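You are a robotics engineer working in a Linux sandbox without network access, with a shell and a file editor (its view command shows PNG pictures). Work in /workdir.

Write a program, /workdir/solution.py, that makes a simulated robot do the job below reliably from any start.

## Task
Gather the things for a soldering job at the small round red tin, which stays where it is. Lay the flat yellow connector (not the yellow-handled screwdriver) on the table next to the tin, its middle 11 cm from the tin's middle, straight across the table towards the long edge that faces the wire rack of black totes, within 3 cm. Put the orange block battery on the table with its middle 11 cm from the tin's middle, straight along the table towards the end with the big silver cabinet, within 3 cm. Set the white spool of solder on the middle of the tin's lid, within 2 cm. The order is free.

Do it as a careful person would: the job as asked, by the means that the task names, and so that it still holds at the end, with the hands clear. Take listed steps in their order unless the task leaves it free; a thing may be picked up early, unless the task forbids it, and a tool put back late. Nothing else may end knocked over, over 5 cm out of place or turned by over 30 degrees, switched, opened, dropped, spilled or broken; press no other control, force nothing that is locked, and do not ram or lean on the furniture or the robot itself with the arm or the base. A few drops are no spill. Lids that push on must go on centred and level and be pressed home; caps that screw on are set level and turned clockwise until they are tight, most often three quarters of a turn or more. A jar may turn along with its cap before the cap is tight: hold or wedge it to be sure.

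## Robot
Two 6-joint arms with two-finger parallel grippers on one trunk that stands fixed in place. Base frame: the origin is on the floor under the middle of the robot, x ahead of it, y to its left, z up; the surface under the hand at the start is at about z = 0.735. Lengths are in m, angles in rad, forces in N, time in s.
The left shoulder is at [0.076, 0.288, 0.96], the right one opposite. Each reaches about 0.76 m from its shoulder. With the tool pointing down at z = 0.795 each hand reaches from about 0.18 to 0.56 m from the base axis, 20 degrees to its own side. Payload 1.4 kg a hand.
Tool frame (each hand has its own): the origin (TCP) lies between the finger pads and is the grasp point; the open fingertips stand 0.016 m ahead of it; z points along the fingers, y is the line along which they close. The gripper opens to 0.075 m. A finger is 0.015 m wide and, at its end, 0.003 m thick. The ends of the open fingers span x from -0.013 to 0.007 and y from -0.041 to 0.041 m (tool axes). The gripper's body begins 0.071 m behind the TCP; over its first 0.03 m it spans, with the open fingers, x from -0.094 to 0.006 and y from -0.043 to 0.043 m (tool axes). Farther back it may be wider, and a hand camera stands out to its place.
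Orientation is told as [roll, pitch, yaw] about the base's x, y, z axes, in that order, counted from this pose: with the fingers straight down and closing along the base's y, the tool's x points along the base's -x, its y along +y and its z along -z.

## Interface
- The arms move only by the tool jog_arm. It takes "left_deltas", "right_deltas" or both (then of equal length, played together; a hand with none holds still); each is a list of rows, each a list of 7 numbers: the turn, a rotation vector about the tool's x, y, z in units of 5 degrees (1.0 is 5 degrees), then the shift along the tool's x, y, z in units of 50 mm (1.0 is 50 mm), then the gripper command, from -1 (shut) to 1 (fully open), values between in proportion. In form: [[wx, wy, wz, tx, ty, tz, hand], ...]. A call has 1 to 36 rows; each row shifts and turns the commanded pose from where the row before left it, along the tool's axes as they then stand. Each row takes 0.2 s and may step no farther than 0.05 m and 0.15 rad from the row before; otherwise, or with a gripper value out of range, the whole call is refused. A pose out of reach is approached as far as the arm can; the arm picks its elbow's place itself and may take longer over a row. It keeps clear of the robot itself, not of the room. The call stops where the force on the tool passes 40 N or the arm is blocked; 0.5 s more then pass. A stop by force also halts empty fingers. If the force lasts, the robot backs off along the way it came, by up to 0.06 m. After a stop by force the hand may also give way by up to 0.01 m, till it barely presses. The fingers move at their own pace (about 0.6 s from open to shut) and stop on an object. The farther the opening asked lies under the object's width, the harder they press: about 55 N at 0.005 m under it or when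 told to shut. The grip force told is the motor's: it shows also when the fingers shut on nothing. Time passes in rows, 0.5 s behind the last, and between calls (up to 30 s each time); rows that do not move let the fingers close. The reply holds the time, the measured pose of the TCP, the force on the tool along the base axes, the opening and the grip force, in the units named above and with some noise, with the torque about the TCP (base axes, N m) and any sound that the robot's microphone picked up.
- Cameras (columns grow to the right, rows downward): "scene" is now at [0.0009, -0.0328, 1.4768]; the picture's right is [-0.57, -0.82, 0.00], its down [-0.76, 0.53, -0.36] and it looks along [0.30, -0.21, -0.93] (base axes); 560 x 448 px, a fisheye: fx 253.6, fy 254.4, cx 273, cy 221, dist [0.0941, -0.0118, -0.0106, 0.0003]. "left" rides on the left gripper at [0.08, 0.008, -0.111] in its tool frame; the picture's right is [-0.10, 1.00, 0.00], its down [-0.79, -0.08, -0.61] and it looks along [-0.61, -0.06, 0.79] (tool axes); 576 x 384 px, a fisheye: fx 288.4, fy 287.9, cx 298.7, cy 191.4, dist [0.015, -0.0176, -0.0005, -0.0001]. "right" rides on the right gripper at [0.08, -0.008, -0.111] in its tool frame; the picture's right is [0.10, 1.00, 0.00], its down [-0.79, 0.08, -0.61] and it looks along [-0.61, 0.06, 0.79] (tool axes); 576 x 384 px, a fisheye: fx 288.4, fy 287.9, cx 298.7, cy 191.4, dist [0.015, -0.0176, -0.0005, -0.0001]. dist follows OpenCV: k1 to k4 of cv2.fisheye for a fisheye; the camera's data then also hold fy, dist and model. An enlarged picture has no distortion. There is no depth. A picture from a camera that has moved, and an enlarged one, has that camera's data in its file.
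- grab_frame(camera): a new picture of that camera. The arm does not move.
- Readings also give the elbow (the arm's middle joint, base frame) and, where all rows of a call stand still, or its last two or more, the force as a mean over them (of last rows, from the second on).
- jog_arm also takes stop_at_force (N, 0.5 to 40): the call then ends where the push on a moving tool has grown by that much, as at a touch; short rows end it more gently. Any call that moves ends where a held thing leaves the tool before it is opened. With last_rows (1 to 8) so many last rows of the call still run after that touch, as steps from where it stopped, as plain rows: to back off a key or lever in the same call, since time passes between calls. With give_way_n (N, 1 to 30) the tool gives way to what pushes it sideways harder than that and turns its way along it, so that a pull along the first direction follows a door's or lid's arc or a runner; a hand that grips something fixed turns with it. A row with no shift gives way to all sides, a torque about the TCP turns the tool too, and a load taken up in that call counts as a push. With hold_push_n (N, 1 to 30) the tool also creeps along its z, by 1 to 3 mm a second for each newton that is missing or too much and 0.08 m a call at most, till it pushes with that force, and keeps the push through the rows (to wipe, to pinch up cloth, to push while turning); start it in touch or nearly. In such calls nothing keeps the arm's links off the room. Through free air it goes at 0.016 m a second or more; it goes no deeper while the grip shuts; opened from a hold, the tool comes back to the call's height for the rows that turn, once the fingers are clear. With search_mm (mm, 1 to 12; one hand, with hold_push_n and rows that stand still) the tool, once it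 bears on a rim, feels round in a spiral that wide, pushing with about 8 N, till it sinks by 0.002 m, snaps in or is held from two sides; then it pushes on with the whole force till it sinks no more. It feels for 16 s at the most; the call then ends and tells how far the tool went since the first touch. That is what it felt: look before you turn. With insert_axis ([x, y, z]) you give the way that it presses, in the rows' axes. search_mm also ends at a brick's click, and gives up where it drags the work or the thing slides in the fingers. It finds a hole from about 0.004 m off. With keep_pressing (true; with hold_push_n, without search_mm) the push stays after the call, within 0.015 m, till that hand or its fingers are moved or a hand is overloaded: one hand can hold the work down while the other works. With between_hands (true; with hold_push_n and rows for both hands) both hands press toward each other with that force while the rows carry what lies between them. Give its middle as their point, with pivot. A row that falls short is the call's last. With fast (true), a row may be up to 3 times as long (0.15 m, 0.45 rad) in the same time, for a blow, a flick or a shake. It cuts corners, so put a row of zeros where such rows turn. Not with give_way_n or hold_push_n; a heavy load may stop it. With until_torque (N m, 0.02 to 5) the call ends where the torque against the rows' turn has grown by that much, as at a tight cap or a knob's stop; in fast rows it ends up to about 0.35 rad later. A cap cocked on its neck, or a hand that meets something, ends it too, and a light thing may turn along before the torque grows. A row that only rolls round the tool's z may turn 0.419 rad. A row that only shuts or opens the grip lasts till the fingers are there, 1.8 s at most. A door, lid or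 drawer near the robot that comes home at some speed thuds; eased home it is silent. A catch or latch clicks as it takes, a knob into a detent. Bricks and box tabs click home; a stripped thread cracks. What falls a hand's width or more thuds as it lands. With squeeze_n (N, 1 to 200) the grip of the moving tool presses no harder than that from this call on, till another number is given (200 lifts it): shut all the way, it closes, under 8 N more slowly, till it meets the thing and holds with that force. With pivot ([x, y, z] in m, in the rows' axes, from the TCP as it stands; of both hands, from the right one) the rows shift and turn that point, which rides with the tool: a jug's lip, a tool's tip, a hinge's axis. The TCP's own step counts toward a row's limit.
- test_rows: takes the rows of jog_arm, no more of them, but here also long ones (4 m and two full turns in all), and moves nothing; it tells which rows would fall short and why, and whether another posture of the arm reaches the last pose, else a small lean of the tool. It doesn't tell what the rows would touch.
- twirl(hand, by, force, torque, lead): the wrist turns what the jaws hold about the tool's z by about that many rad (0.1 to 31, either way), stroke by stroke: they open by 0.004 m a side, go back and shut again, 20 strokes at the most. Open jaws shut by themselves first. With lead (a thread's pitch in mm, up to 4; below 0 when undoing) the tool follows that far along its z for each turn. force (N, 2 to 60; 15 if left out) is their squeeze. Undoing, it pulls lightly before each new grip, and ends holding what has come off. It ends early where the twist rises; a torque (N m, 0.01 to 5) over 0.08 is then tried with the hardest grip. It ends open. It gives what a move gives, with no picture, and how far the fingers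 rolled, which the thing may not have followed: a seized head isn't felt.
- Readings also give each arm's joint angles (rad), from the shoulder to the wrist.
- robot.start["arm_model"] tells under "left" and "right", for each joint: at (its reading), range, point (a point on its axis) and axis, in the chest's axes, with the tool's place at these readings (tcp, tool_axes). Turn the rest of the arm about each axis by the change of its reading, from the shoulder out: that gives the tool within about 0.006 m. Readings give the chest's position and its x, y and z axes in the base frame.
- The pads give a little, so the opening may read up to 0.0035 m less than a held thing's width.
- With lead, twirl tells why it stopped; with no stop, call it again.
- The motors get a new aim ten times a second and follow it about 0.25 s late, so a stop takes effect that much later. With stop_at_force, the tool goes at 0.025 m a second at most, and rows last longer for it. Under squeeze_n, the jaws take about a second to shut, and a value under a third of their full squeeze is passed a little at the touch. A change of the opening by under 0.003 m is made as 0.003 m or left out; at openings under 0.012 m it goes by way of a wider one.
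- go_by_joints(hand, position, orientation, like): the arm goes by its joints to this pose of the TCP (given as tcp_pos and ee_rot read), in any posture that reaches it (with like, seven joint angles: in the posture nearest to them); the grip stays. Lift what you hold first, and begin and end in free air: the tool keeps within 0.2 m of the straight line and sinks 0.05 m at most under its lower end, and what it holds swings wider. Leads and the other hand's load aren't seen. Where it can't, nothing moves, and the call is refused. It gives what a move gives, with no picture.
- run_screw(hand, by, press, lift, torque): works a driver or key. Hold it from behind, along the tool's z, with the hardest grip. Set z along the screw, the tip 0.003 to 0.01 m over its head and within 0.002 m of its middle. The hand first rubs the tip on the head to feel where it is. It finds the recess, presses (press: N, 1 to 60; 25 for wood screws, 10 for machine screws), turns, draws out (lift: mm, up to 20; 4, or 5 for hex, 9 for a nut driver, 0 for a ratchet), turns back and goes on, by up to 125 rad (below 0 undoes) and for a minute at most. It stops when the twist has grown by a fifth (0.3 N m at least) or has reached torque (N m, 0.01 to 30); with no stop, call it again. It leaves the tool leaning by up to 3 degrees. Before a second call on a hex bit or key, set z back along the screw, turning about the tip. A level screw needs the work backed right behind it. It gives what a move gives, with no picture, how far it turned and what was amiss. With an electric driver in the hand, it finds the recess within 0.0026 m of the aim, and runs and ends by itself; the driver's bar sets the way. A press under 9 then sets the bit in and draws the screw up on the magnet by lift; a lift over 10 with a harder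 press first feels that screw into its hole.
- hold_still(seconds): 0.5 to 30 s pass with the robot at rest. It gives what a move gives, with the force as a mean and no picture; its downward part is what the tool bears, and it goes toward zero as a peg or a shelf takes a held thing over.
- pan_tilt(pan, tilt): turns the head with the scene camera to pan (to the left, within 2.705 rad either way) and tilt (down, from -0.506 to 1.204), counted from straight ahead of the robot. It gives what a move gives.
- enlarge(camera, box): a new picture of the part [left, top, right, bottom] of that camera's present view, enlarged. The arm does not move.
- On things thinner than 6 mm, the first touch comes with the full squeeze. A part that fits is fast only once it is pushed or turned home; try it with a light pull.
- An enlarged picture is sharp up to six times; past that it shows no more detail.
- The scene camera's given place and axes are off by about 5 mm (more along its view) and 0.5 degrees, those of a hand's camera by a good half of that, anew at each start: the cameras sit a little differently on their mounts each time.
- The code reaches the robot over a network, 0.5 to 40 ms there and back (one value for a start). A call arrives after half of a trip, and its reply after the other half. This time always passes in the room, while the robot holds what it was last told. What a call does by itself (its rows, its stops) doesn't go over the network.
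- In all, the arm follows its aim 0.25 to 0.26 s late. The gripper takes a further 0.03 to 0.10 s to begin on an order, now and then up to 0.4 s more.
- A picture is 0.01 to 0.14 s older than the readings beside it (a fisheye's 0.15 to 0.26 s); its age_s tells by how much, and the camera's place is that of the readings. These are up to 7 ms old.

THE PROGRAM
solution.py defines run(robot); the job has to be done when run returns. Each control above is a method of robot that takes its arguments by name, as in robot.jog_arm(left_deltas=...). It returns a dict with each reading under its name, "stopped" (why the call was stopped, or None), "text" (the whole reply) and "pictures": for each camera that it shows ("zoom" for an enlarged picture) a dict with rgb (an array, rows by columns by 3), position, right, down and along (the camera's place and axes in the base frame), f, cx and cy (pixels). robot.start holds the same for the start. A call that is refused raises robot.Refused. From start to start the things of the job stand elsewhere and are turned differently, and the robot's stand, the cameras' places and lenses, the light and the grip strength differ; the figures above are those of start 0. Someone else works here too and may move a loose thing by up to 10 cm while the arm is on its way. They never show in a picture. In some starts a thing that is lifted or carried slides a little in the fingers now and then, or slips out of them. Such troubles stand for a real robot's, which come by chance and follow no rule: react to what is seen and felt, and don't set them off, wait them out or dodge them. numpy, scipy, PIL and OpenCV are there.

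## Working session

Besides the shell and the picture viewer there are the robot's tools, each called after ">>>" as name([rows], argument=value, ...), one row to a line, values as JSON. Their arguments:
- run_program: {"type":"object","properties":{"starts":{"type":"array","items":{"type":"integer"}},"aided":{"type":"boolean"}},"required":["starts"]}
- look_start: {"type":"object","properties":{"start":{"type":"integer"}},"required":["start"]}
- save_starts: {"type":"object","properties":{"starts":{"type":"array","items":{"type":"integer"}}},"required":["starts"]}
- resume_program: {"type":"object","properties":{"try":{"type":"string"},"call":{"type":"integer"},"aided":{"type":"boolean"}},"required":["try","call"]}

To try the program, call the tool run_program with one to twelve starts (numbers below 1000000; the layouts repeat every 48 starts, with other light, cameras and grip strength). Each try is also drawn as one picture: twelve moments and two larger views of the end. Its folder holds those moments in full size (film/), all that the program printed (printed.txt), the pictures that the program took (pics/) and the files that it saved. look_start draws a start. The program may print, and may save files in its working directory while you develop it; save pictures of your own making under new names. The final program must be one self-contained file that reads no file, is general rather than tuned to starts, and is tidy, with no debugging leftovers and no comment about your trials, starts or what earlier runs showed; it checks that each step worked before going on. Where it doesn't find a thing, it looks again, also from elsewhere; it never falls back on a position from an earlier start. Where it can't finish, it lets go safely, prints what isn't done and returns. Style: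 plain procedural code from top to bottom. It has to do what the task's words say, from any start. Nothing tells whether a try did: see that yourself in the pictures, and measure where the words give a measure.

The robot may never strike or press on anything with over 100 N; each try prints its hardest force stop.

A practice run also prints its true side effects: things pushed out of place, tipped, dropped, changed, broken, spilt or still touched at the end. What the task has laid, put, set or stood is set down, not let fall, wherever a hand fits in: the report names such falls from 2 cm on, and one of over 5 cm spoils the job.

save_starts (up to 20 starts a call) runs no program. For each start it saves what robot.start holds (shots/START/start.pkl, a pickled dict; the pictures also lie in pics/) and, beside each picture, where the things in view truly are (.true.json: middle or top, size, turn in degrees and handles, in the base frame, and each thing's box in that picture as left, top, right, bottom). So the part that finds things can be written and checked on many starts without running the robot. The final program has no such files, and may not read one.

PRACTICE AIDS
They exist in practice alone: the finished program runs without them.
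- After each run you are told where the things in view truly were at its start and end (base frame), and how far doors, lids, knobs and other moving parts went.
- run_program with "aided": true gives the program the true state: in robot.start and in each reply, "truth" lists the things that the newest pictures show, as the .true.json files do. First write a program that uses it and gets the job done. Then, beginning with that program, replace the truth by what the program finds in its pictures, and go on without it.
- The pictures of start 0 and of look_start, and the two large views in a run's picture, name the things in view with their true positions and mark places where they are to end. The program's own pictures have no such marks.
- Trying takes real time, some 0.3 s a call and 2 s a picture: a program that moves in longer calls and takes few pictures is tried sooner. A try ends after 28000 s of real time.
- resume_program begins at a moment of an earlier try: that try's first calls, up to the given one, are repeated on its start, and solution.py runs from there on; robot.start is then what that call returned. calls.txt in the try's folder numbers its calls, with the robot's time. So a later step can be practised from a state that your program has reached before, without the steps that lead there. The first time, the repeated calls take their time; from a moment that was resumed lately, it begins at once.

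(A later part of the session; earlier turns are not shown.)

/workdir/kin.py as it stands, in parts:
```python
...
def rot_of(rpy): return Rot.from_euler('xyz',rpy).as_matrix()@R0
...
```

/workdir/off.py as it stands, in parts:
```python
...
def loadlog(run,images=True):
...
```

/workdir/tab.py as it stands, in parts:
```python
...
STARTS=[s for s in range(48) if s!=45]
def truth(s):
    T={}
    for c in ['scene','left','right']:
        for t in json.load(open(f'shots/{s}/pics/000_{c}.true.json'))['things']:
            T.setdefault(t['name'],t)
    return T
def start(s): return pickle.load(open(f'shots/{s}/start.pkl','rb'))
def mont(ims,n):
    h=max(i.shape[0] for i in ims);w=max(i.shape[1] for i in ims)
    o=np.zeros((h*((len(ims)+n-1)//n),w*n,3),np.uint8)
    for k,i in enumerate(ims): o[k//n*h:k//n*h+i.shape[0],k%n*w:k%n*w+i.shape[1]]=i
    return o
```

```bash
cd /workdir && cat src/b_vision.py && cat dev.py explib.py off.py tab.py
```

```text
# ------------------------------------------------------------------ pictures

def to_pixels(camera, points):
    offset = np.asarray(points, float) - camera["position"]
    x, y, z = offset @ camera["right"], offset @ camera["down"], offset @ camera["along"]
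    if camera.get("model") == "fisheye":
        radius = np.hypot(x, y) + 1e-12
        angle = np.minimum(np.arctan2(radius, z), 1.5)
        scale = angle * np.polyval([*camera["dist"][::-1], 1], angle ** 2) / radius
    else:
        scale = 1 / np.maximum(z, 1e-3)
    return np.stack([camera["cx"] + camera["f"] * x * scale,
                     camera["cy"] + camera.get("fy", camera["f"]) * y * scale], -1)


def to_rays(camera, pixels):
    pixels = np.asarray(pixels, float)
    x = (pixels[..., 0] - camera["cx"]) / camera["f"]
    y = (pixels[..., 1] - camera["cy"]) / camera.get("fy", camera["f"])
    z = np.ones_like(x)
    if camera.get("model") == "fisheye":
        radius = angle = np.hypot(x, y) + 1e-12
        for _ in range(10):
            angle = radius / np.polyval([*camera["dist"][::-1], 1], angle ** 2)
        x, y, z = x * np.sin(angle) / radius, y * np.sin(angle) / radius, np.cos(angle)
    rays = np.stack([x, y, z], -1) @ np.array([camera["right"], camera["down"], camera["along"]])
    return rays / np.linalg.norm(rays, axis=-1, keepdims=True)


def at_height(eye, rays, height):
    """Where rays from the eye come down to a height."""
    return eye + rays * (height - eye[2]) / np.minimum(rays[..., 2:], -1e-3)


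def in_view(camera, points, border=2):
    pixels = to_pixels(camera, points)
    ahead = (points - camera["position"]) @ camera["along"]
    inside = (pixels >= border) & (pixels < np.array(camera["rgb"].shape[1::-1]) - border - 1)
    return inside.all(-1) & (ahead > 0.42 * np.linalg.norm(points - camera["position"], axis=-1))


def silhouette(camera, parts, grow=0):
    """Mask of the pixels that these convex parts cover."""
    mask = np.zeros(camera["rgb"].shape[:2], np.uint8)
    for points in parts:
        ahead = points[(points - camera["position"]) @ camera["along"] > 0.01]
        if len(ahead) > 2:
            cv2.fillConvexPoly(mask, cv2.convexHull(to_pixels(camera, ahead).round().astype(np.int32)), 1)
    return cv2.dilate(mask, np.ones((2 * grow + 1,) * 2, np.uint8)) > 0


def behind_plate(eye, points):
    """Whether the robot's plate hides these points from the eye."""
    middle, size = PLATE
    crossing = at_height(eye, points - eye, middle[2] + size[2] / 2)
    return (np.abs(crossing - middle)[..., :2] < size[:2] / 2 + 0.008).all(-1) & (eye[2] > middle[2])


def hue_strength_value(rgb):
    hsv = cv2.cvtColor(cv2.GaussianBlur(rgb.astype(np.float32) / 255, (0, 0), 0.7), cv2.COLOR_RGB2HSV)
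    return (hsv[..., 0] + 180) % 360 - 180, hsv[..., 1], hsv[..., 2]


def colour_masks(rgb, kind):
    """Masks of the thing's colour; white is tried at several levels, since the table shines."""
    hue, strength, value = hue_strength_value(rgb)
    if kind == "tin":
        return [(hue > -16) & (hue < 6.5) & (strength > 0.38) & (value > 0.1)]
    if kind == "battery":
        return [(hue >= 6.5) & (hue < 26) & (strength > 0.48) & (value > 0.1)]
    if kind == "connector":
        return [(hue > 43) & (hue < 75) & (strength > 0.38) & (value > 0.25)]
    grey = strength < 0.22
    white = np.percentile(value * grey, 99.5)
    return [grey & (value > part * white) for part in (0.7, 0.8, 0.9)]


def patches(mask, least):
    """The connected patches of a mask that have at least so many pixels, as masks."""
    count, labels, stats, _ = cv2.connectedComponentsWithStats(mask.astype(np.uint8))
    return [labels == i for i in range(1, count) if stats[i, cv2.CC_STAT_AREA] >= least]


def middle_pixel(patch):
    return np.argwhere(patch).mean(0)[::-1]


def rim_pixels(patch, holes, hidden):
    """Pixels along a patch's rim, without those where something else cuts it off."""
    rims = cv2.findContours(patch.astype(np.uint8), cv2.RETR_LIST if holes else cv2.RETR_EXTERNAL,
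                            cv2.CHAIN_APPROX_NONE)[0]
    pixels = np.concatenate(rims)[:, 0]
    inner = ((pixels > 1) & (pixels < np.array(patch.shape[::-1]) - 2)).all(1)
    pixels = pixels[inner & ~hidden[pixels[:, 1], pixels[:, 0]]]
    pixels = pixels[::max(1, len(pixels) // 100)]
    soft = cv2.GaussianBlur(patch.astype(np.float32), (0, 0), 1.5)
    inward = np.stack([cv2.Sobel(soft, -1, 1, 0), cv2.Sobel(soft, -1, 0, 1)], -1)[pixels[:, 1], pixels[:, 0]]
    return pixels - 0.5 * inward / (np.linalg.norm(inward, axis=1, keepdims=True) + 1e-9)


def outlines(camera, kind, near, within, hidden):
    """Patches of the thing's colour and of about its size near a place, with their rims as rays."""
    distance = np.linalg.norm(near - camera["position"])
    pixel = distance * ((near - camera["position"]) @ camera["along"] / distance) ** 1.5 / camera["f"]
    size = np.sort(SIZE[kind])
    found = []
    for mask in colour_masks(camera["rgb"], kind):
        mask = cv2.morphologyEx(mask.astype(np.uint8), cv2.MORPH_OPEN, np.ones((3, 3), np.uint8))
        for patch in patches(mask, 0.2 * size[0] * size[1] / pixel ** 2):
            ray = to_rays(camera, middle_pixel(patch))
            rim = rim_pixels(patch, kind == "spool", hidden)
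            close = np.linalg.norm(camera["position"] + distance * ray - near) < within
            if close and len(rim) > 20 and patch.sum() * pixel ** 2 < 3 * size[1] * size[2]:
                found.append(SimpleNamespace(camera=camera, patch=patch, hidden=hidden, ray=ray,
                                             rim=to_rays(camera, rim)))
    return found


# --------------------------------------------------- fitting shapes to rims

def rim_gaps(eye, rim, thing):
    """For each part of the thing, how far outside its outline each ray passes."""
    ahead = thing.middle - eye
    distance = np.linalg.norm(ahead)
    across = np.cross(ahead, [0.31, 0.83, 0.46])
    view = np.stack([across, np.cross(ahead, across), ahead], 1)
    view /= np.linalg.norm(view, axis=0)
    seen = rim @ view
    seen = distance * seen[:, :2] / seen[:, 2:]
    gaps = []
    for part in PARTS[thing.kind]:
        points = (part @ thing.axes.T + ahead) @ view
        points = distance * points[:, :2] / np.maximum(points[:, 2:], 1e-3)
        hull = points[cv2.convexHull((1000 * points).astype(np.float32), returnPoints=False)[:, 0]]
        normals = (np.roll(hull, -1, 0) - hull)[:, ::-1] * [1, -1]
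        normals /= np.linalg.norm(normals, axis=1, keepdims=True) + 1e-12
        gaps.append((seen @ normals.T - (hull * normals).sum(1)).max(1))
    return np.array(gaps)


def best_fit(gaps_for, spread, start=None, scales=(0.008, 0.003, 0.001, 0.0005)):
    """The values, expected within their spread of zero, that lay the outlines on the rims.

    gaps_for(values) gives a list of rim_gaps. Rays that fit no outline count less and less.
    """
    spread = np.array(spread, float)
    values = np.zeros(len(spread)) if start is None else np.array(start, float)
    for scale in np.repeat(scales, 4):
        parts = [np.abs(gaps).argmin(0) for gaps in gaps_for(values)]

        def misses(trial):
            return np.concatenate([gaps[part, np.arange(len(part))] for gaps, part in zip(gaps_for(trial), parts)])

        miss = misses(values)
        slopes = np.array([misses(values + step) - miss for step in 1e-4 * np.eye(len(values))]) / 1e-4
        weighted = slopes * 0.3 * scale ** 2 / (scale ** 2 + 0.5 * miss ** 2) ** 2
        values = values - np.linalg.solve(weighted @ slopes.T + np.diag(spread ** -2),
                                          weighted @ miss + values / spread ** 2)
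    return values


def match(outline, eye, turn, thing):
    """From 0 to 1: how well a thing explains an outline whose camera is put at eye and turned."""
    fitting = (np.abs(rim_gaps(eye, outline.rim @ turn.T, thing)).min(0) < 0.0012).mean()
    parts = [(part @ thing.axes.T + thing.middle - eye) @ turn + outline.camera["position"]
             for part in PARTS[thing.kind]]
    whole = silhouette(outline.camera, parts[:2])
    if thing.kind == "spool":
        nearest = min(parts[:2], key=lambda part: np.linalg.norm(part.mean(0) - outline.camera["position"]))
        expected = silhouette(outline.camera, [nearest]) & ~silhouette(outline.camera, parts[2:])
    elif thing.kind == "battery" and (eye - thing.middle) @ thing.axes[:, 2] > SIZE["battery"][2] / 2:
        expected = whole & ~silhouette(outline.camera, parts[1:])
    else:
        expected = whole
    expected &= ~outline.hidden
    filled = cv2.morphologyEx(outline.patch.astype(np.uint8), cv2.MORPH_CLOSE, np.ones((7, 7), np.uint8)) > 0
    covered = (filled & expected).sum() / max(expected.sum(), 1)
    return fitting * covered * (outline.patch & whole).sum() / outline.patch.sum()


def shifted(thing, values):
    """The thing slid along the table by two values and turned by the third."""
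    return new_thing(thing.kind, thing.middle + [values[0], values[1], 0], turned("z", values[2]) @ thing.axes)


def resting_fit(outline, kind, ground):
    """The thing at rest on a level ground that best explains an outline, and how well it does."""
    eye = outline.camera["position"]
    best = (0.0, None)
    for rest in RESTS[kind]:
        thing = new_thing(kind, [0, 0, 0], rest)
        thing.middle = at_height(eye, outline.ray, ground + extent(thing, UP) / 2)
        count = 1 if kind in ROUND and upright(thing) else 4 if upright(thing) else 8
        for angle in np.arange(count) * np.pi / 4:
            first = shifted(thing, [0, 0, angle])
            values = best_fit(lambda trial: [rim_gaps(eye, outline.rim, shifted(first, trial))], [0.03, 0.03, 1])
            fitted = shifted(first, values)
            score = match(outline, eye, np.eye(3), fitted) - (0 if upright(thing) else 0.05)
            if score > best[0]:
                best = (score, fitted)
        if best[0] > 0.9:
            break
    return best
import glob
def load():
    g={}
    for f in sorted(glob.glob('/workdir/src/[a-y]_*.py')): exec(compile(open(f).read(),f,'exec'),g)
    return g
import pickle
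np.set_printoptions(precision=4,suppress=True,linewidth=200)
class Log:
    def __init__(s,robot): s.r=robot; s.start=robot.start; s.Refused=robot.Refused; s.log=[('start',{},robot.start)]; s.last=robot.start
    def __getattr__(s,n):
        f=getattr(s.r,n)
        def g(**k):
            r=f(**k); s.log.append((n,k,r))
            if 'left_tcp_pos' in r: s.last=r
            return r
        return g
    def save(s):
        out=[]
        for n,k,r in s.log:
            r=dict(r); r['pictures']={c:{a:b for a,b in p.items() if a!='rgb'} for c,p in r.get('pictures',{}).items()}
            out.append((n,k,r))
        pickle.dump(out,open('log.pkl','wb'))
def pose(r,h): return np.array(r[h+'_tcp_pos']),rot_of(r[h+'_ee_rot'])
def orient(head,tilt,roll=0):
    return Rot.from_euler('ZY',[head,-tilt]).as_matrix()@R0@Rot.from_rotvec([0,0,roll]).as_matrix()
def rows(p0,Ra,p1,Rb,g,step=.02,n=None):
    w=Rot.from_matrix(Ra.T@Rb).as_rotvec()
    n=n or int(max(1,np.ceil(np.linalg.norm(p1-p0)/step),np.ceil(np.linalg.norm(w)/.12)))
    out=[];R=Ra
    for i in range(n):
        out.append([*map(float,w/n/np.radians(5)),*map(float,R.T@(p1-p0)/n/.05),g]); R=R@Rot.from_rotvec(w/n).as_matrix()
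    return out
def zoom(rb,camera,cam,p,w):
    u,v=project(cam,p);H,W=(448,560) if camera=='scene' else (384,576)
    u=np.clip(u,w,W-w);v=np.clip(v,w,H-w)
    return rb.enlarge(camera=camera,box=[int(u-w),int(v-w),int(u+w),int(v+w)])
def follow(p0,Ra,poses,g):
    out=[]
    for p,R in poses:
        out+=rows(p0,Ra,p,R,g,step=.04); p0,Ra=p,R
    return out
def park(rb):
    Q={}
    for h in SIDE:
        p,R=pose(rb.last,h); p1=p.copy(); p1[2]=1.12
        R1=R@Rot.from_rotvec([0,-.0,0]).as_matrix()
        q0=np.array(rb.last[h+'_joint angles'])
        hd=-SIDE[h]*q0[0]; R1=Rot.from_rotvec(-.6*np.array([-np.sin(hd),np.cos(hd),0])).as_matrix()@R
        q1,st=ik(h,p1,R1)
        q2=np.array([0,-.6,0,1.95,.0,np.pi/2,0])
        print(h,q1,st)
        poses=[(p1,R1)]+[fk(h,q1+(q2-q1)*t)[:2] for t in np.linspace(0,1,12)[1:]]
        rs=follow(p,R,poses,1)
        for i in range(0,len(rs),36):
            r=rb.jog_arm(**{h+'_deltas':rs[i:i+36]}); print(r['stopped'],r[h+'_joint angles'],r[h+'_tcp_pos'])
import pickle,json,glob,os,cv2,numpy as np
from kin import *
from tab import mont
np.set_printoptions(precision=4,suppress=True,linewidth=200)
def loadpic(path):
    c=json.load(open(path[:-4]+'.json'))
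    c={k:(np.array(v) if isinstance(v,list) else v) for k,v in c.items()}
    c['rgb']=cv2.imread(path)[...,::-1].copy(); return c
def loadlog(run,images=True):
    L=pickle.load(open(f'{run}/log.pkl','rb'))
    F={c:sorted(glob.glob(f'{run}/pics/*_{c}.png'),key=lambda f:int(os.path.basename(f).split('_')[0])) for c in('scene','left','right','zoom')}
    last=None
    for i,(n,k,r) in enumerate(L):
        if 'left_tcp_pos' in r: last=r
        r['state']=last
        for c,p in r['pictures'].items():
            if F[c]:
                p['file']=F[c].pop(0)
                if images: p['rgb']=cv2.imread(p['file'])[...,::-1].copy()
    return L
def pose(r,h):
    r=r.get('state',r); return np.array(r[h+'_tcp_pos']),rot_of(r[h+'_ee_rot'])
import json,pickle,glob,numpy as np
STARTS=[s for s in range(48) if s!=45]
def truth(s):
    T={}
    for c in ['scene','left','right']:
        for t in json.load(open(f'shots/{s}/pics/000_{c}.true.json'))['things']:
            T.setdefault(t['name'],t)
    return T
def start(s): return pickle.load(open(f'shots/{s}/start.pkl','rb'))
def mont(ims,n):
    h=max(i.shape[0] for i in ims);w=max(i.shape[1] for i in ims)
    o=np.zeros((h*((len(ims)+n-1)//n),w*n,3),np.uint8)
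    for k,i in enumerate(ims): o[k//n*h:k//n*h+i.shape[0],k%n*w:k%n*w+i.shape[1]]=i
    return o
```

```bash
cd /workdir && cat solution.py | tail -80; cat st1.py; cat t1.py; ls runs runs/008_start21 runs/008_start21/pics
```

```text
    roll=np.arctan2((np.cross(x0,x)*z).sum(-1),(x0*x).sum(-1))
    q=np.stack([-s*psi,q2,0*q2,q4,q5,np.pi/2+s*be,-s*roll],-1)
    return q,D-UP-FORE
def fk(side,q):
    s=SIDE[side]; q=np.asarray(q,float)
    psi=-s*q[...,0]; e=np.stack([np.cos(psi),np.sin(psi),0*psi],-1); l=np.stack([-np.sin(psi),np.cos(psi),0*psi],-1); u=np.array([0,0,1.])
    def d(a): return np.cos(a)[...,None]*e-np.sin(a)[...,None]*u
    S=np.array([.06,.3*s,.96])+.02*e
    E=S+UP*d(q[...,1]-np.pi/2); a=q[...,1]+q[...,3]-np.pi/2
    J=E+FORE*d(a-BEND); th=a+q[...,4]
    W=J+LINK*d(th); be=(s*(q[...,5]-np.pi/2))[...,None]; ro=(-s*q[...,6])[...,None]
    z=np.cos(be)*d(th)+np.sin(be)*l; x0=d(th+np.pi/2); x=np.cos(ro)*x0+np.sin(ro)*np.cross(z,x0)
    return W+HX*x+HZ*z,np.stack([x,np.cross(z,x),z],-1),np.stack([S,E,J,W],-2)
import pickle
np.set_printoptions(precision=4,suppress=True,linewidth=200)
class Log:
    def __init__(s,robot): s.r=robot; s.start=robot.start; s.Refused=robot.Refused; s.log=[('start',{},robot.start)]; s.last=robot.start
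    def __getattr__(s,n):
        f=getattr(s.r,n)
        def g(**k):
            r=f(**k); s.log.append((n,k,r))
            if 'left_tcp_pos' in r: s.last=r
            return r
        return g
    def save(s):
        out=[]
        for n,k,r in s.log:
            r=dict(r); r['pictures']={c:{a:b for a,b in p.items() if a!='rgb'} for c,p in r.get('pictures',{}).items()}
            out.append((n,k,r))
        pickle.dump(out,open('log.pkl','wb'))
def pose(r,h): return np.array(r[h+'_tcp_pos']),rot_of(r[h+'_ee_rot'])
def orient(head,tilt,roll=0):
    return Rot.from_euler('ZY',[head,-tilt]).as_matrix()@R0@Rot.from_rotvec([0,0,roll]).as_matrix()
def rows(p0,Ra,p1,Rb,g,step=.02,n=None):
    w=Rot.from_matrix(Ra.T@Rb).as_rotvec()
    n=n or int(max(1,np.ceil(np.linalg.norm(p1-p0)/step),np.ceil(np.linalg.norm(w)/.12)))
    out=[];R=Ra
    for i in range(n):
        out.append([*map(float,w/n/np.radians(5)),*map(float,R.T@(p1-p0)/n/.05),g]); R=R@Rot.from_rotvec(w/n).as_matrix()
    return out
def zoom(rb,camera,cam,p,w):
    u,v=project(cam,p);H,W=(448,560) if camera=='scene' else (384,576)
    u=np.clip(u,w,W-w);v=np.clip(v,w,H-w)
    return rb.enlarge(camera=camera,box=[int(u-w),int(v-w),int(u+w),int(v+w)])
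def follow(p0,Ra,poses,g):
    out=[]
    for p,R in poses:
        out+=rows(p0,Ra,p,R,g,step=.04); p0,Ra=p,R
    return out
def park(rb):
    Q={}
    for h in SIDE:
        p,R=pose(rb.last,h); p1=p.copy(); p1[2]=1.12
        R1=R@Rot.from_rotvec([0,-.0,0]).as_matrix()
        q0=np.array(rb.last[h+'_joint angles'])
        hd=-SIDE[h]*q0[0]; R1=Rot.from_rotvec(-.6*np.array([-np.sin(hd),np.cos(hd),0])).as_matrix()@R
        q1,st=ik(h,p1,R1)
        q2=np.array([0,-.6,0,1.95,.0,np.pi/2,0])
        poses=[(p1,R1)]+[fk(h,q1+(q2-q1)*t)[:2] for t in np.linspace(0,1,12)[1:]]
        rs=follow(p,R,poses,1)
        for i in range(0,len(rs),36):
            r=rb.jog_arm(**{h+'_deltas':rs[i:i+36]})
def run(robot):
    rb=Log(robot)
    try: main(rb)
    finally: rb.save()
def main(rb):
    park(rb)
    r=rb.pan_tilt(pan=0.0,tilt=.95)
    r=rb.grab_frame(camera='scene')
    T={t['name']:t for t in r['truth']}
    con=np.array(T['thermocouple connector']['centre']); tin=np.array(T['flux tin lid']['centre'])
    mid=(con+tin)/2; az=np.arctan2(mid[1],mid[0]+.046)
    for d in (-.7,0,.7):
        rb.pan_tilt(pan=float(az+d),tilt=.8)
        cam=rb.grab_frame(camera='scene')['pictures']['scene']
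        zoom(rb,'scene',cam,.7*con+.3*tin,50)
        zoom(rb,'scene',cam,tin,100)
    for pan in (-2.4,2.4):
        rb.pan_tilt(pan=pan,tilt=.5); rb.grab_frame(camera='scene')
from off import *
import sys,time
from tab import truth
def ortho(cam,o,ex,ey,n,res,z=.735):
    j,i=np.meshgrid(np.arange(n[0]),np.arange(n[1]))
    P=np.r_[o,z]+((j-n[0]/2)*res)[...,None]*np.r_[ex,0]+((i-n[1]/2)*res)[...,None]*np.r_[ey,0]
    uv=project(cam,P).astype(np.float32); H,W=cam['rgb'].shape[:2]
    ok=(uv[...,0]>1)&(uv[...,0]<W-2)&(uv[...,1]>1)&(uv[...,1]<H-2)
    return cv2.remap(cam['rgb'],uv[...,0],uv[...,1],cv2.INTER_CUBIC),ok,P
ims=[]
for s in [21,30,36,14]:
    L=loadlog(f'runs/008_start{s}')
    Z=[r['pictures']['zoom'] for n,k,r in L if n=='enlarge']
    A,B=Z[4],Z[0]   # left, right
    T=truth(s); o=.7*np.array(T['thermocouple connector']['centre'][:2])+.3*np.array(T['flux tin lid']['centre'][:2])
    b=(B['position']-A['position'])[:2]; base=np.linalg.norm(b); ex=b/base; ey=np.array([ex[1],-ex[0]])
    res=.0007;n=(560,560)
    a,oka,P=ortho(A,o,ex,ey,n,res); bb,okb,_=ortho(B,o,ex,ey,n,res)
    def prep(im):
        g=np.log(im.astype(np.float32).mean(-1)+20); return g
    ga,gb=prep(a),prep(bb)
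    def band(g): return np.clip(cv2.GaussianBlur(g,(0,0),2)-cv2.GaussianBlur(g,(0,0),10),-.02,.02)
    ok=oka&okb
    def flat(g):
        s=cv2.GaussianBlur(g,(0,0),1.2); m=np.hypot(cv2.Sobel(s,-1,1,0),cv2.Sobel(s,-1,0,1))/8
        return cv2.dilate((m>.025).astype(np.uint8),np.ones((31,31)))==0
    M=flat(ga)&flat(gb)&(cv2.erode(ok.astype(np.uint8),np.ones((31,31)))>0)&(a[...,2]>.9*a[...,0])
    fa,fb=band(ga)*M,band(gb)*M
    sh,rsp=cv2.phaseCorrelate(fa.astype(np.float32),fb.astype(np.float32))
    cc=cv2.matchTemplate(np.pad(fb,25).astype(np.float32),fa.astype(np.float32),cv2.TM_CCORR_NORMED); _,mx,_,loc=cv2.minMaxLoc(cc)
    Wm=np.array([[1,0,loc[0]-25],[0,1,loc[1]-25]],np.float32)
    e,Wm=cv2.findTransformECC(band(ga),band(gb),Wm,cv2.MOTION_AFFINE,(3,60,1e-5),M.astype(np.uint8),1)
    print(s,base,mx,np.array(loc)-25,e,Wm.ravel())
    b2=cv2.warpAffine(bb,Wm,n,flags=cv2.INTER_CUBIC|cv2.WARP_INVERSE_MAP)
    def u8(im): return cv2.GaussianBlur(np.clip((np.log(im.astype(np.float32)+20)-3)*95,0,255),(0,0),.8).astype(np.uint8)
    sg=cv2.StereoSGBM_create(minDisparity=-4,numDisparities=32,blockSize=5,P1=200,P2=2400,uniquenessRatio=5,disp12MaxDiff=1,speckleWindowSize=50,speckleRange=1,mode=cv2.STEREO_SGBM_MODE_HH)
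    d=sg.compute(u8(a),u8(b2))/16.
    Hc=A['position'][2]-.735; h=Hc*d*res/(base+d*res)
    v=cv2.applyColorMap(np.clip(h/.07*255,0,255).astype(np.uint8),cv2.COLORMAP_TURBO)[...,::-1].copy(); v[(d<-4.5)|~ok]=255
    ims+=[a,np.clip(128+2*(a.astype(int)-b2),0,255).astype(np.uint8),v]
cv2.imwrite('pics/m7.png',cv2.resize(mont(ims,3)[...,::-1],None,fx=.8,fy=.8,interpolation=cv2.INTER_AREA))
import dev,time; from off import loadlog,mont; from tab import truth
globals().update(dev.load())
np.set_printoptions(precision=1,suppress=True)
NAME={'tin':'flux tin lid','spool':'solder spool','battery':'block battery','connector':'thermocouple connector'}
for s in [21,30,36,14]:
    L=loadlog(f'runs/008_start{s}'); T=truth(s)
    for n,k,r in L:
        for t in r.get('truth',[]): T.setdefault(t['name'],t)
    for i,cam in enumerate([r['pictures']['zoom'] for n,k,r in L if n=='enlarge']):
        o=f'{s} {i} '
        for kind,name in list(NAME.items())+[('connector','screwdriver')]:
            if name not in T: continue
            c=np.array(T[name]['centre'])
            if not in_view(cam,c,25): continue
            t0=time.time()
            R=[resting_fit(ol,kind,TABLE) for ol in outlines(cam,kind,c,.08,np.zeros(cam['rgb'].shape[:2],bool))]
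            if not R: o+=f'| {name[-6:]} none ';continue
            sc,th=max(R,key=lambda r:r[0])
            if th is None: o+=f'| {name[-6:]} zero ';continue
            o+=f"| {name[-6:]} {sc:.2f} {(th.middle-c)[:2]*1000} {(np.degrees(np.arctan2(th.axes[1,0],th.axes[0,0]))-T[name]['yaw']+45)%90-45 if kind not in ROUND else 0:.0f} {'' if upright(th) else 'LYING'} {time.time()-t0:.1f}s"
        print(o)
runs:
002_start1
005_start0
006_start0
007_start14
007_start21
007_start30
007_start36
008_start14
008_start21
008_start30
008_start36

runs/008_start21:
calls.txt
film
film.png
log.pkl
pics
printed.txt
solution.py

runs/008_start21/pics:
000_left.json
000_left.png
000_right.json
000_right.png
000_scene.json
000_scene.png
005_scene.json
005_scene.png
007_scene.json
007_scene.png
008_zoom.json
008_zoom.png
009_zoom.json
009_zoom.png
011_scene.json
011_scene.png
012_zoom.json
012_zoom.png
013_zoom.json
013_zoom.png
015_scene.json
015_scene.png
016_zoom.json
016_zoom.png
017_zoom.json
017_zoom.png
019_scene.json
019_scene.png
021_scene.json
021_scene.png
```

View /workdir/runs/008_start21/film.png

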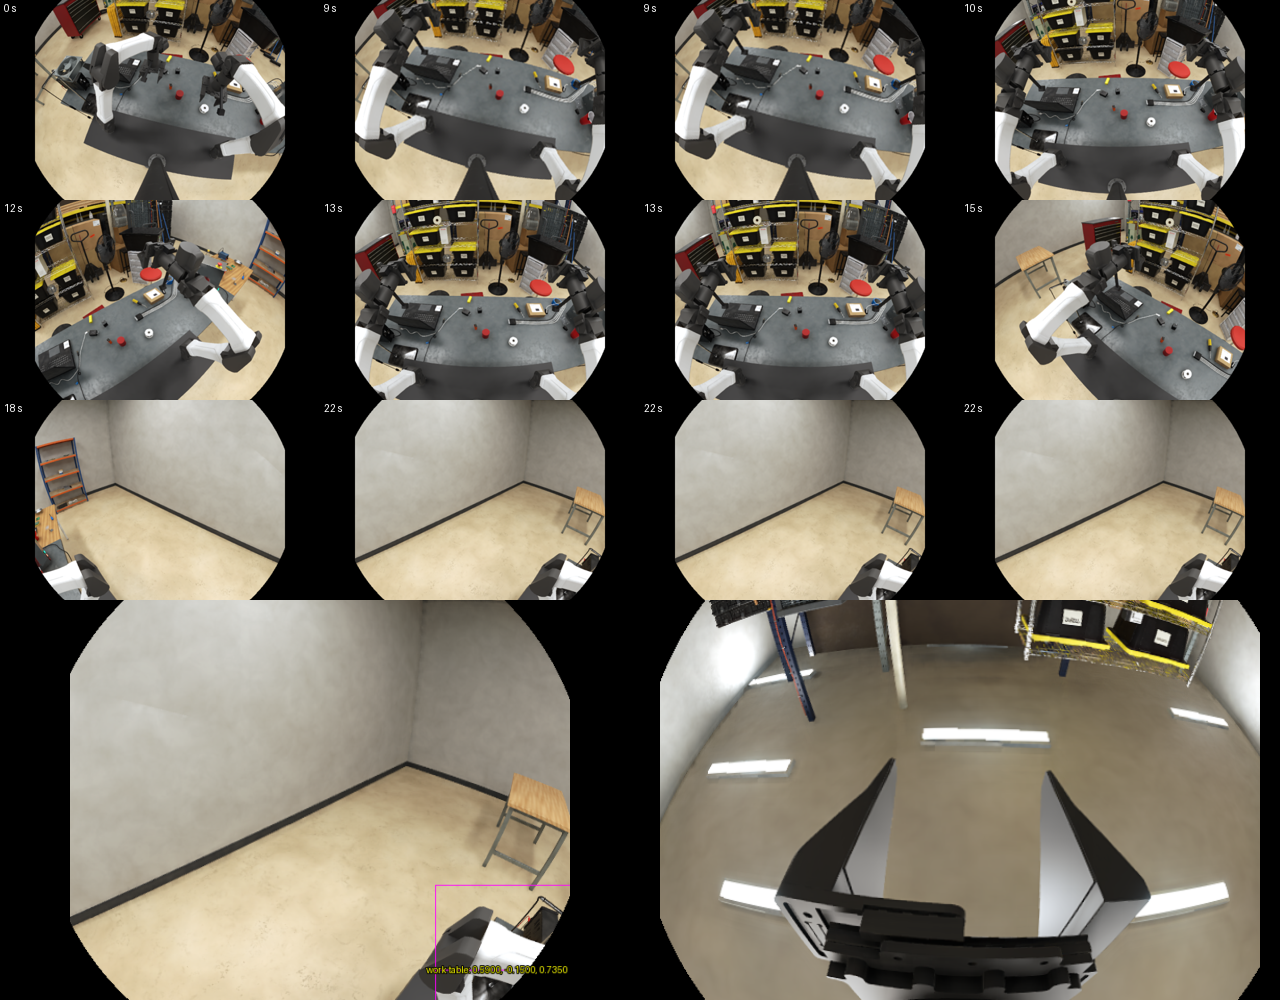

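```bash
cd /workdir && python -c "
from off import *
ims=[]
for s in (21,30,36,14):
    for f in ('005_scene','013_zoom','012_zoom'):
        im=cv2.imread(f'runs/008_start{s}/pics/{f}.png'); ims.append(im)
cv2.imwrite('pics/n1.png',cv2.resize(mont(ims,3),None,fx=.8,fy=.8,interpolation=cv2.INTER_AREA))
"; cat farplan.py
```

```text
from tab import *; from kin import *
import sys
np.set_printoptions(precision=3,suppress=True,linewidth=200)
def hand_pts(side,w):
    s=SIDE[side]; P=[]
    al=np.array([-.61,-.06*s,.79]);dn=np.array([-.79,-.08*s,-.61]);rt=np.cross(dn,al)
    c=np.array([.08,.008*s,-.111])-.015*al
    P+=[c+.012*(i*al+j*dn+k*rt) for i in(-1,1) for j in(-1,1) for k in(-1,0,1)]
    P+=[np.array([x,y,-.116]) for x in(.02,.04,.06) for y in(-.005,.01)]
    P+=[np.array([x,y,-.072]) for x in(.006,-.04,-.094) for y in(-.043,-.02,0,.02,.043)]
    F=[np.array([x,sg*(w/2+t),z]) for sg in(1,-1) for x,t,z in[(.005,.003,.016),(-.005,.003,.016),(.005,.008,-.005),(.005,.015,-.03),(.005,.025,-.06),(.005,.03,-.07)]]
    return np.array(P),np.array(F)
def boxdist(P,c,size,yaw):
    R=Rot.from_euler('z',yaw).as_matrix(); d=np.abs((P-c)@R)-np.array(size)/2
    return np.linalg.norm(np.maximum(d,0),axis=-1)+np.minimum(d.max(-1),0)
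def run(s,rho,dyaw,depth):
    T=truth(s); tb=T['work table']; a=np.radians(tb['yaw']+90); Rt=Rot.from_euler('z',a).as_matrix()
    tin=np.array([*tb['top'][:2],0])+Rt@[-.18,.1,0]
    obs=[(tin+Rt@[.196,.152,.749],[.078,.042,.028],a+np.radians(60)),(tin+Rt@[.22,.045,.764],[.035,.035,.058],a+np.radians(-80)),(tin+Rt@[.248,.21,.738],[.034,.014,.007],a+np.radians(-80))]
    con=T['thermocouple connector']; c=np.array(con['centre']); ya=np.radians(con['yaw']+90); ax=np.array([np.cos(ya),np.sin(ya),0])
    H,A,Ro=np.meshgrid(np.radians(np.arange(-dyaw,dyaw+1,5)),np.radians(np.arange(20,66,1.5)),np.radians(np.arange(-rho,rho+1,5)),indexing='ij')
    R=Rot.from_euler('ZXY',np.c_[ya+H.ravel(),Ro.ravel(),-A.ravel()]).as_matrix()@R0
    best=(-1,)
    for side in SIDE:
      P,F=hand_pts(side,.045)
      for h in(.008,.011,.014):
        tip=c+ax*(-.0415+depth); tip[2]=.735+h
        p=tip-R@[0,0,.016]
        q,st=ik(side,p,R); ok=(st<-.002)&((q>=LO-1e-9)&(q<=HI+1e-9)).all(-1)
        W=p[:,None]+np.einsum('nij,kj->nki',R,P); WF=p[:,None]+np.einsum('nij,kj->nki',R,F)
        ok&=WF[...,2].min(1)>.735+.001
        cl=np.min([W[...,2].min(1)-.735]+[boxdist(np.concatenate([W,WF],1),*o).min(1) for o in obs],0)
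        cl[~ok]=-1; i=cl.argmax()
        if cl[i]>best[0]: best=(cl[i],side[0],np.degrees([H.ravel()[i],A.ravel()[i],Ro.ravel()[i]]).round(),h)
    return best
for s in STARTS:
    T=truth(s)
    if 'thermocouple connector' not in T: continue
    c=np.array(T['thermocouple connector']['centre']); d=min(np.hypot(c[0]-.06,c[1]-y) for y in(.3,-.3))
    if d<.65: continue
    o=f'{s:2d} {d:.3f}'
    for cfg in [(0,10,.02),(0,10,.012),(15,20,.02),(25,25,.02),(25,25,.012)]:
        b=run(s,*cfg); o+=f' | {b[0]*1000:5.0f} '+(f'{b[1]} {b[2][0]:3.0f} {b[2][1]:3.0f} {b[2][2]:3.0f}' if len(b)>1 else ' '*13)
    print(o)[ WARN:0@0.308] global loadsave.cpp:275 findDecoder imread_('runs/008_start30/pics/005_scene.png'): can't open/read file: check file path/integrity
[ WARN:0@0.318] global loadsave.cpp:275 findDecoder imread_('runs/008_start30/pics/012_zoom.png'): can't open/read file: check file path/integrity
Traceback (most recent call last):
  File "<string>", line 7, in <module>
    cv2.imwrite('pics/n1.png',cv2.resize(mont(ims,3),None,fx=.8,fy=.8,interpolation=cv2.INTER_AREA))
                                         ~~~~^^^^^^^
  File "/workdir/tab.py", line 11, in mont
    h=max(i.shape[0] for i in ims);w=max(i.shape[1] for i in ims)
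  File "/workdir/tab.py", line 11, in <genexpr>
    h=max(i.shape[0] for i in ims);w=max(i.shape[1] for i in ims)
          ^^^^^^^
AttributeError: 'NoneType' object has no attribute 'shape'
```

View /workdir/pics/n1.png

```text
The path /workdir/pics/n1.png does not exist. Please provide a valid path.
```

```bash
cd /workdir && python -c "
from off import *
ims=[]
for s in (21,30,36,14):
    L=loadlog(f'runs/008_start{s}')
    S=[r['pictures']['scene'] for n,k,r in L if n=='grab_frame']
    Z=[r['pictures']['zoom'] for n,k,r in L if n=='enlarge']
    ims+=[S[0]['rgb'],Z[3]['rgb'],Z[2]['rgb']]
cv2.imwrite('pics/n1.png',cv2.resize(mont(ims,3)[...,::-1],None,fx=.8,fy=.8,interpolation=cv2.INTER_AREA))
"
```

```text
(no output)
```

View /workdir/pics/n1.png

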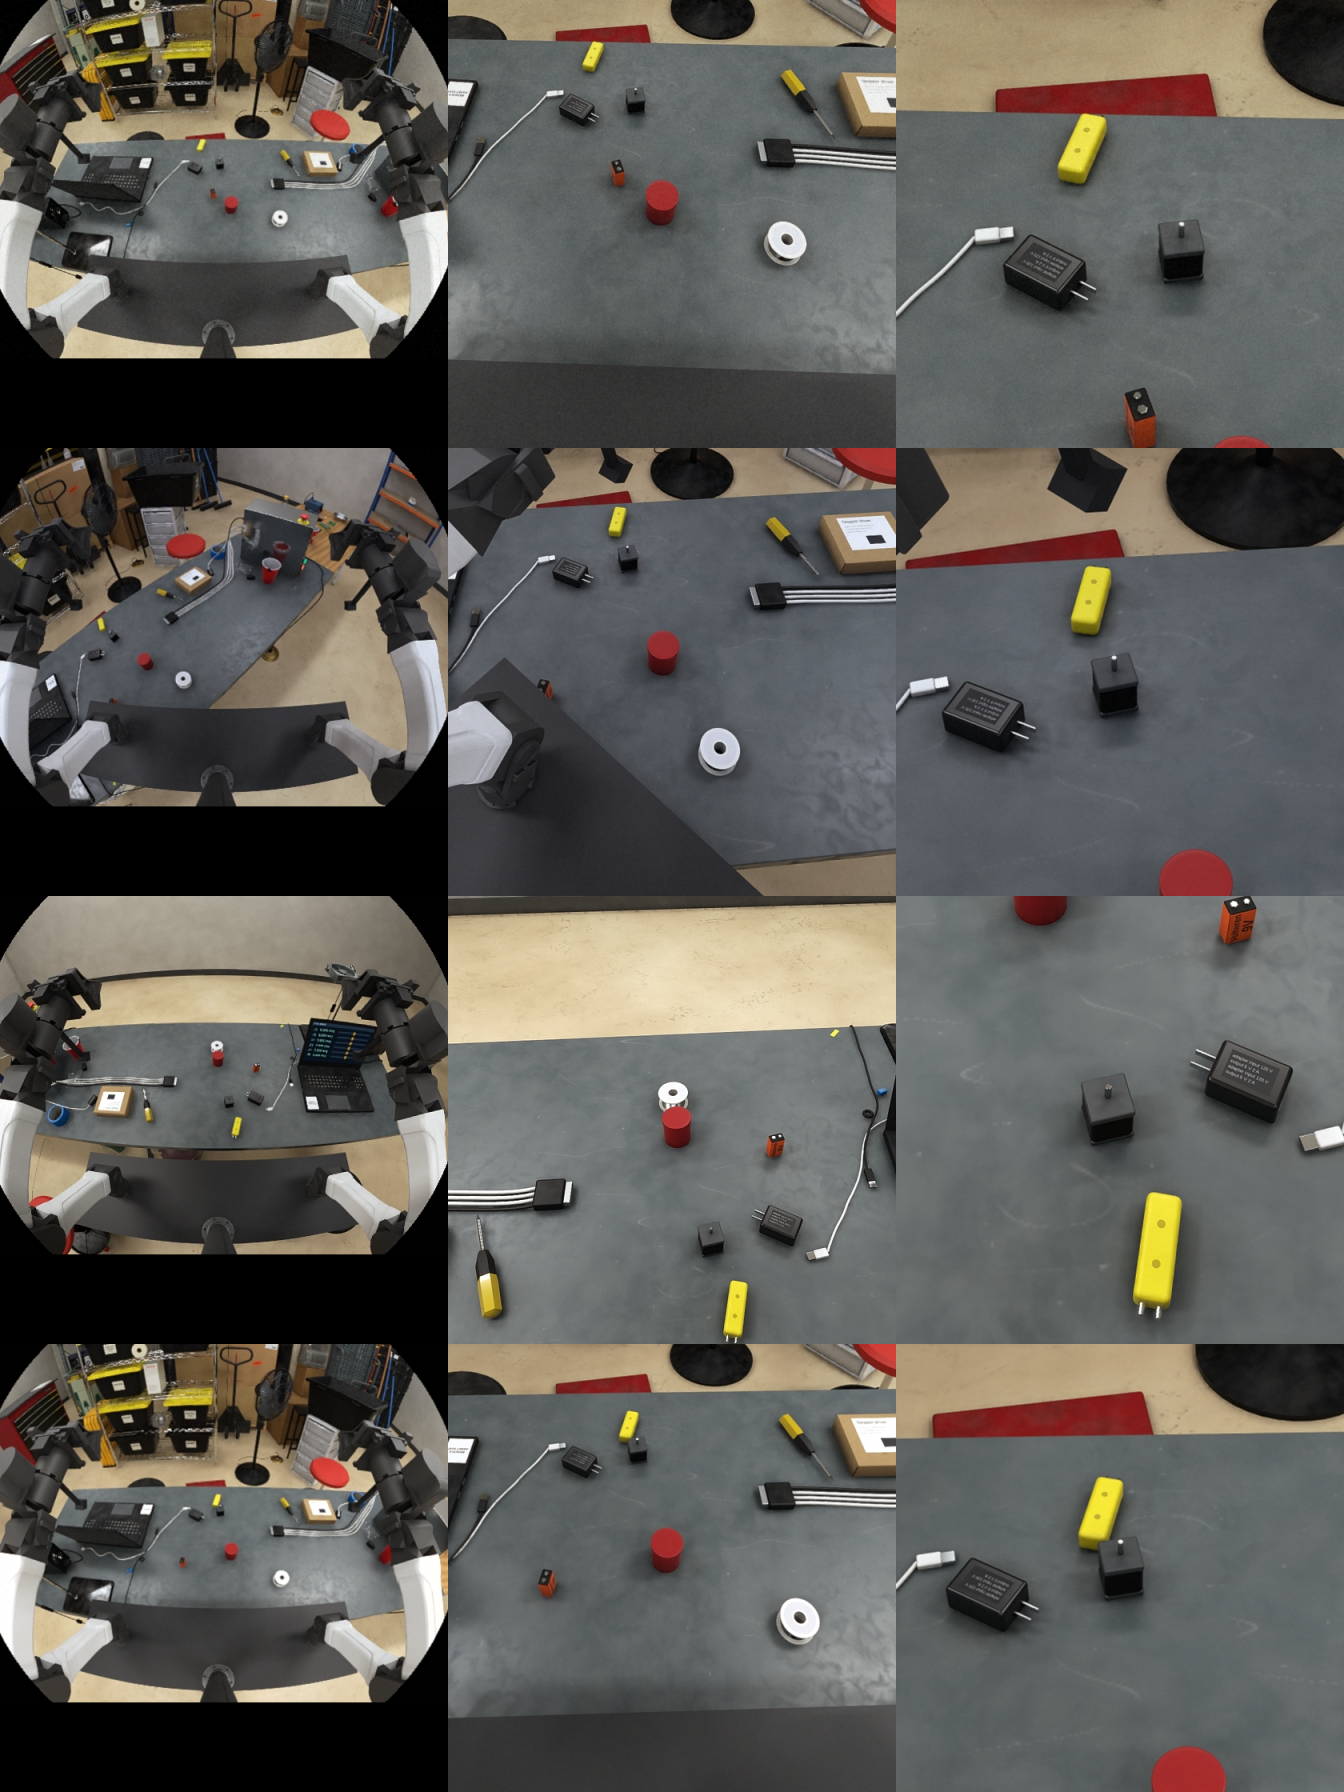

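```bash
cd /workdir && python - <<'E'
from off import *
from tab import *
T=truth(0)
for n in ('thermocouple connector','block battery','solder spool','flux tin lid','stepper motor','work table'): print(T.get(n))
for run in ('005_start0','006_start0'):
    L=loadlog('runs/'+run,images=False)
    print(run,[(i,n,k.get('camera')) for i,(n,k,r) in enumerate(L) if r['pictures']])
E
ls runs/006_start0/pics | grep png | tr '\n' ' '; cat camerr.py | head -40
```

```text
{'name': 'thermocouple connector', 'centre': [0.714, -0.005, 0.746], 'size': [0.026, 0.083, 0.022], 'yaw': -104.0, 'tilt': 0, 'foot_top_z': [0.735, 0.757], 'box': [150, 141, 161, 161]}
{'name': 'block battery', 'centre': [0.45, -0.018, 0.759], 'size': [0.026, 0.017, 0.048], 'yaw': 42.0, 'tilt': 0, 'foot_top_z': [0.735, 0.783], 'box': [180, 193, 193, 205]}
{'name': 'solder spool', 'centre': [0.308, -0.093, 0.75], 'size': [0.058, 0.058, 0.031], 'yaw': -155.0, 'tilt': 0, 'foot_top_z': [0.735, 0.766], 'box': [219, 210, 239, 231]}
{'name': 'flux tin lid', 'centre': [0.41, -0.1, 0.788], 'size': [0.055, 0.054, 0.012], 'yaw': -90.0, 'tilt': 0, 'foot_top_z': [0.782, 0.794], 'box': [204, 181, 222, 198]}
{'name': 'stepper motor', 'centre': [0.63, -0.055, 0.764], 'size': [0.035, 0.035, 0.058], 'yaw': -80.0, 'tilt': 0, 'foot_top_z': [0.735, 0.793], 'box': [166, 147, 183, 166]}
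{'name': 'work table', 'top': [0.59, -0.2, 0.735], 'size': [2.1, 0.45], 'yaw': -90.0, 'box': [26, 49, 509, 415]}
000_left.png 000_right.png 000_scene.png 003_scene.png 005_zoom.png 007_zoom.png 011_zoom.png 013_zoom.png 043_right.png 044_zoom.png 046_right.png 047_zoom.png 050_right.png 051_zoom.png 053_right.png 054_zoom.png 056_right.png 057_zoom.png 060_right.png 061_zoom.png 063_right.png 064_zoom.png from tab import *; from kin import *
from scipy.optimize import least_squares
np.set_printoptions(precision=1,suppress=True,linewidth=200)
def corners(t):
    a=np.radians(t['yaw']); R=Rot.from_euler('z',a).as_matrix()
    c=np.array([[i,j,k] for i in(-.5,.5) for j in(-.5,.5) for k in(-.5,.5)])*t['size']
    return c@R.T+t['centre']
def moved(cam,x):
    c=dict(cam); R=Rot.from_rotvec(x[3:]).as_matrix()
    c['position']=cam['position']+x[:3]
    for k in('right','down','along'): c[k]=R@cam[k]
    return c
for name in ['scene','left','right']:
  for s in STARTS[:24]:
    d=start(s); cam=d['pictures'][name]
    th=[t for t in json.load(open(f'shots/{s}/pics/000_{name}.true.json'))['things'] if 'box' in t and 'centre' in t and 'size' in t and t.get('tilt',0)==0]
    if len(th)<4: continue
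    def res(x):
        c=moved(cam,x); o=[]
        for t in th:
            p=project(c,corners(t)); o+=list(np.r_[p.min(0),p.max(0)]-t['box'])
        return np.array(o)
    r=least_squares(res,np.zeros(6),loss='soft_l1',x_scale=.01)
    o=f"{name} {s} n={len(th)} rms0 {np.sqrt((res(np.zeros(6))**2).mean()):.1f} rms {np.sqrt((r.fun**2).mean()):.2f} dp {r.x[:3]*1000} dr {np.degrees(r.x[3:])}"
    if name!='scene':
        tcp=np.array(d[name+'_tcp_pos']); dt=cam['position']+r.x[:3]+Rot.from_rotvec(r.x[3:]).apply(tcp-cam['position'])-tcp
        o+=f" dtcp {dt*1000}"
    print(o)Traceback (most recent call last):
  File "<stdin>", line 6, in <module>
  File "/workdir/off.py", line 10, in loadlog
    L=pickle.load(open(f'{run}/log.pkl','rb'))
                  ~~~~^^^^^^^^^^^^^^^^^^^^^^^
FileNotFoundError: [Errno 2] No such file or directory: 'runs/005_start0/log.pkl'
```

```bash
cd /workdir && python - <<'E'
from off import *
from tab import *
import glob
ims=[cv2.imread(f) for f in sorted(glob.glob('runs/006_start0/pics/0[4-6]*_zoom.png'))]
ims=[cv2.resize(i,(400,int(400*i.shape[0]/i.shape[1]))) for i in ims]
# fingertip spread over starts
P=np.array([start(s)['pictures']['right']['rgb'] for s in STARTS[:12]])
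row=[cv2.resize(p[130:330,180:420,::-1],None,fx=1.66,fy=1.66) for p in P[:5]]
cv2.imwrite('pics/n2.png',mont(ims+row,4))
for s in STARTS[:8]:
    d=start(s); c=d['pictures']['right']; R=rot_of(d['right_ee_rot']); p=np.array(d['right_tcp_pos'])
    print(s,(c['position']-p)@R,c['along']@R,c['f'],c['cx'],c['cy'])
E
```

```text
0 [ 0.0797 -0.0071 -0.112 ] [-0.6104  0.0603  0.7898] 288.4 298.7 191.4
1 [ 0.08   -0.0082 -0.112 ] [-0.608   0.0593  0.7917] 288.4 298.7 191.4
2 [ 0.0801 -0.0078 -0.1118] [-0.6086  0.0599  0.7912] 288.4 298.7 191.4
3 [ 0.0794 -0.0074 -0.1121] [-0.6085  0.0606  0.7913] 288.4 298.7 191.4
4 [ 0.0796 -0.0074 -0.1122] [-0.61    0.0589  0.7902] 288.4 298.7 191.4
5 [ 0.0799 -0.0082 -0.112 ] [-0.6096  0.0607  0.7902] 288.4 298.7 191.4
6 [ 0.0797 -0.0074 -0.1121] [-0.6097  0.0598  0.7905] 288.4 298.7 191.4
7 [ 0.0798 -0.0084 -0.1117] [-0.609   0.0599  0.7909] 288.4 298.7 191.4
```

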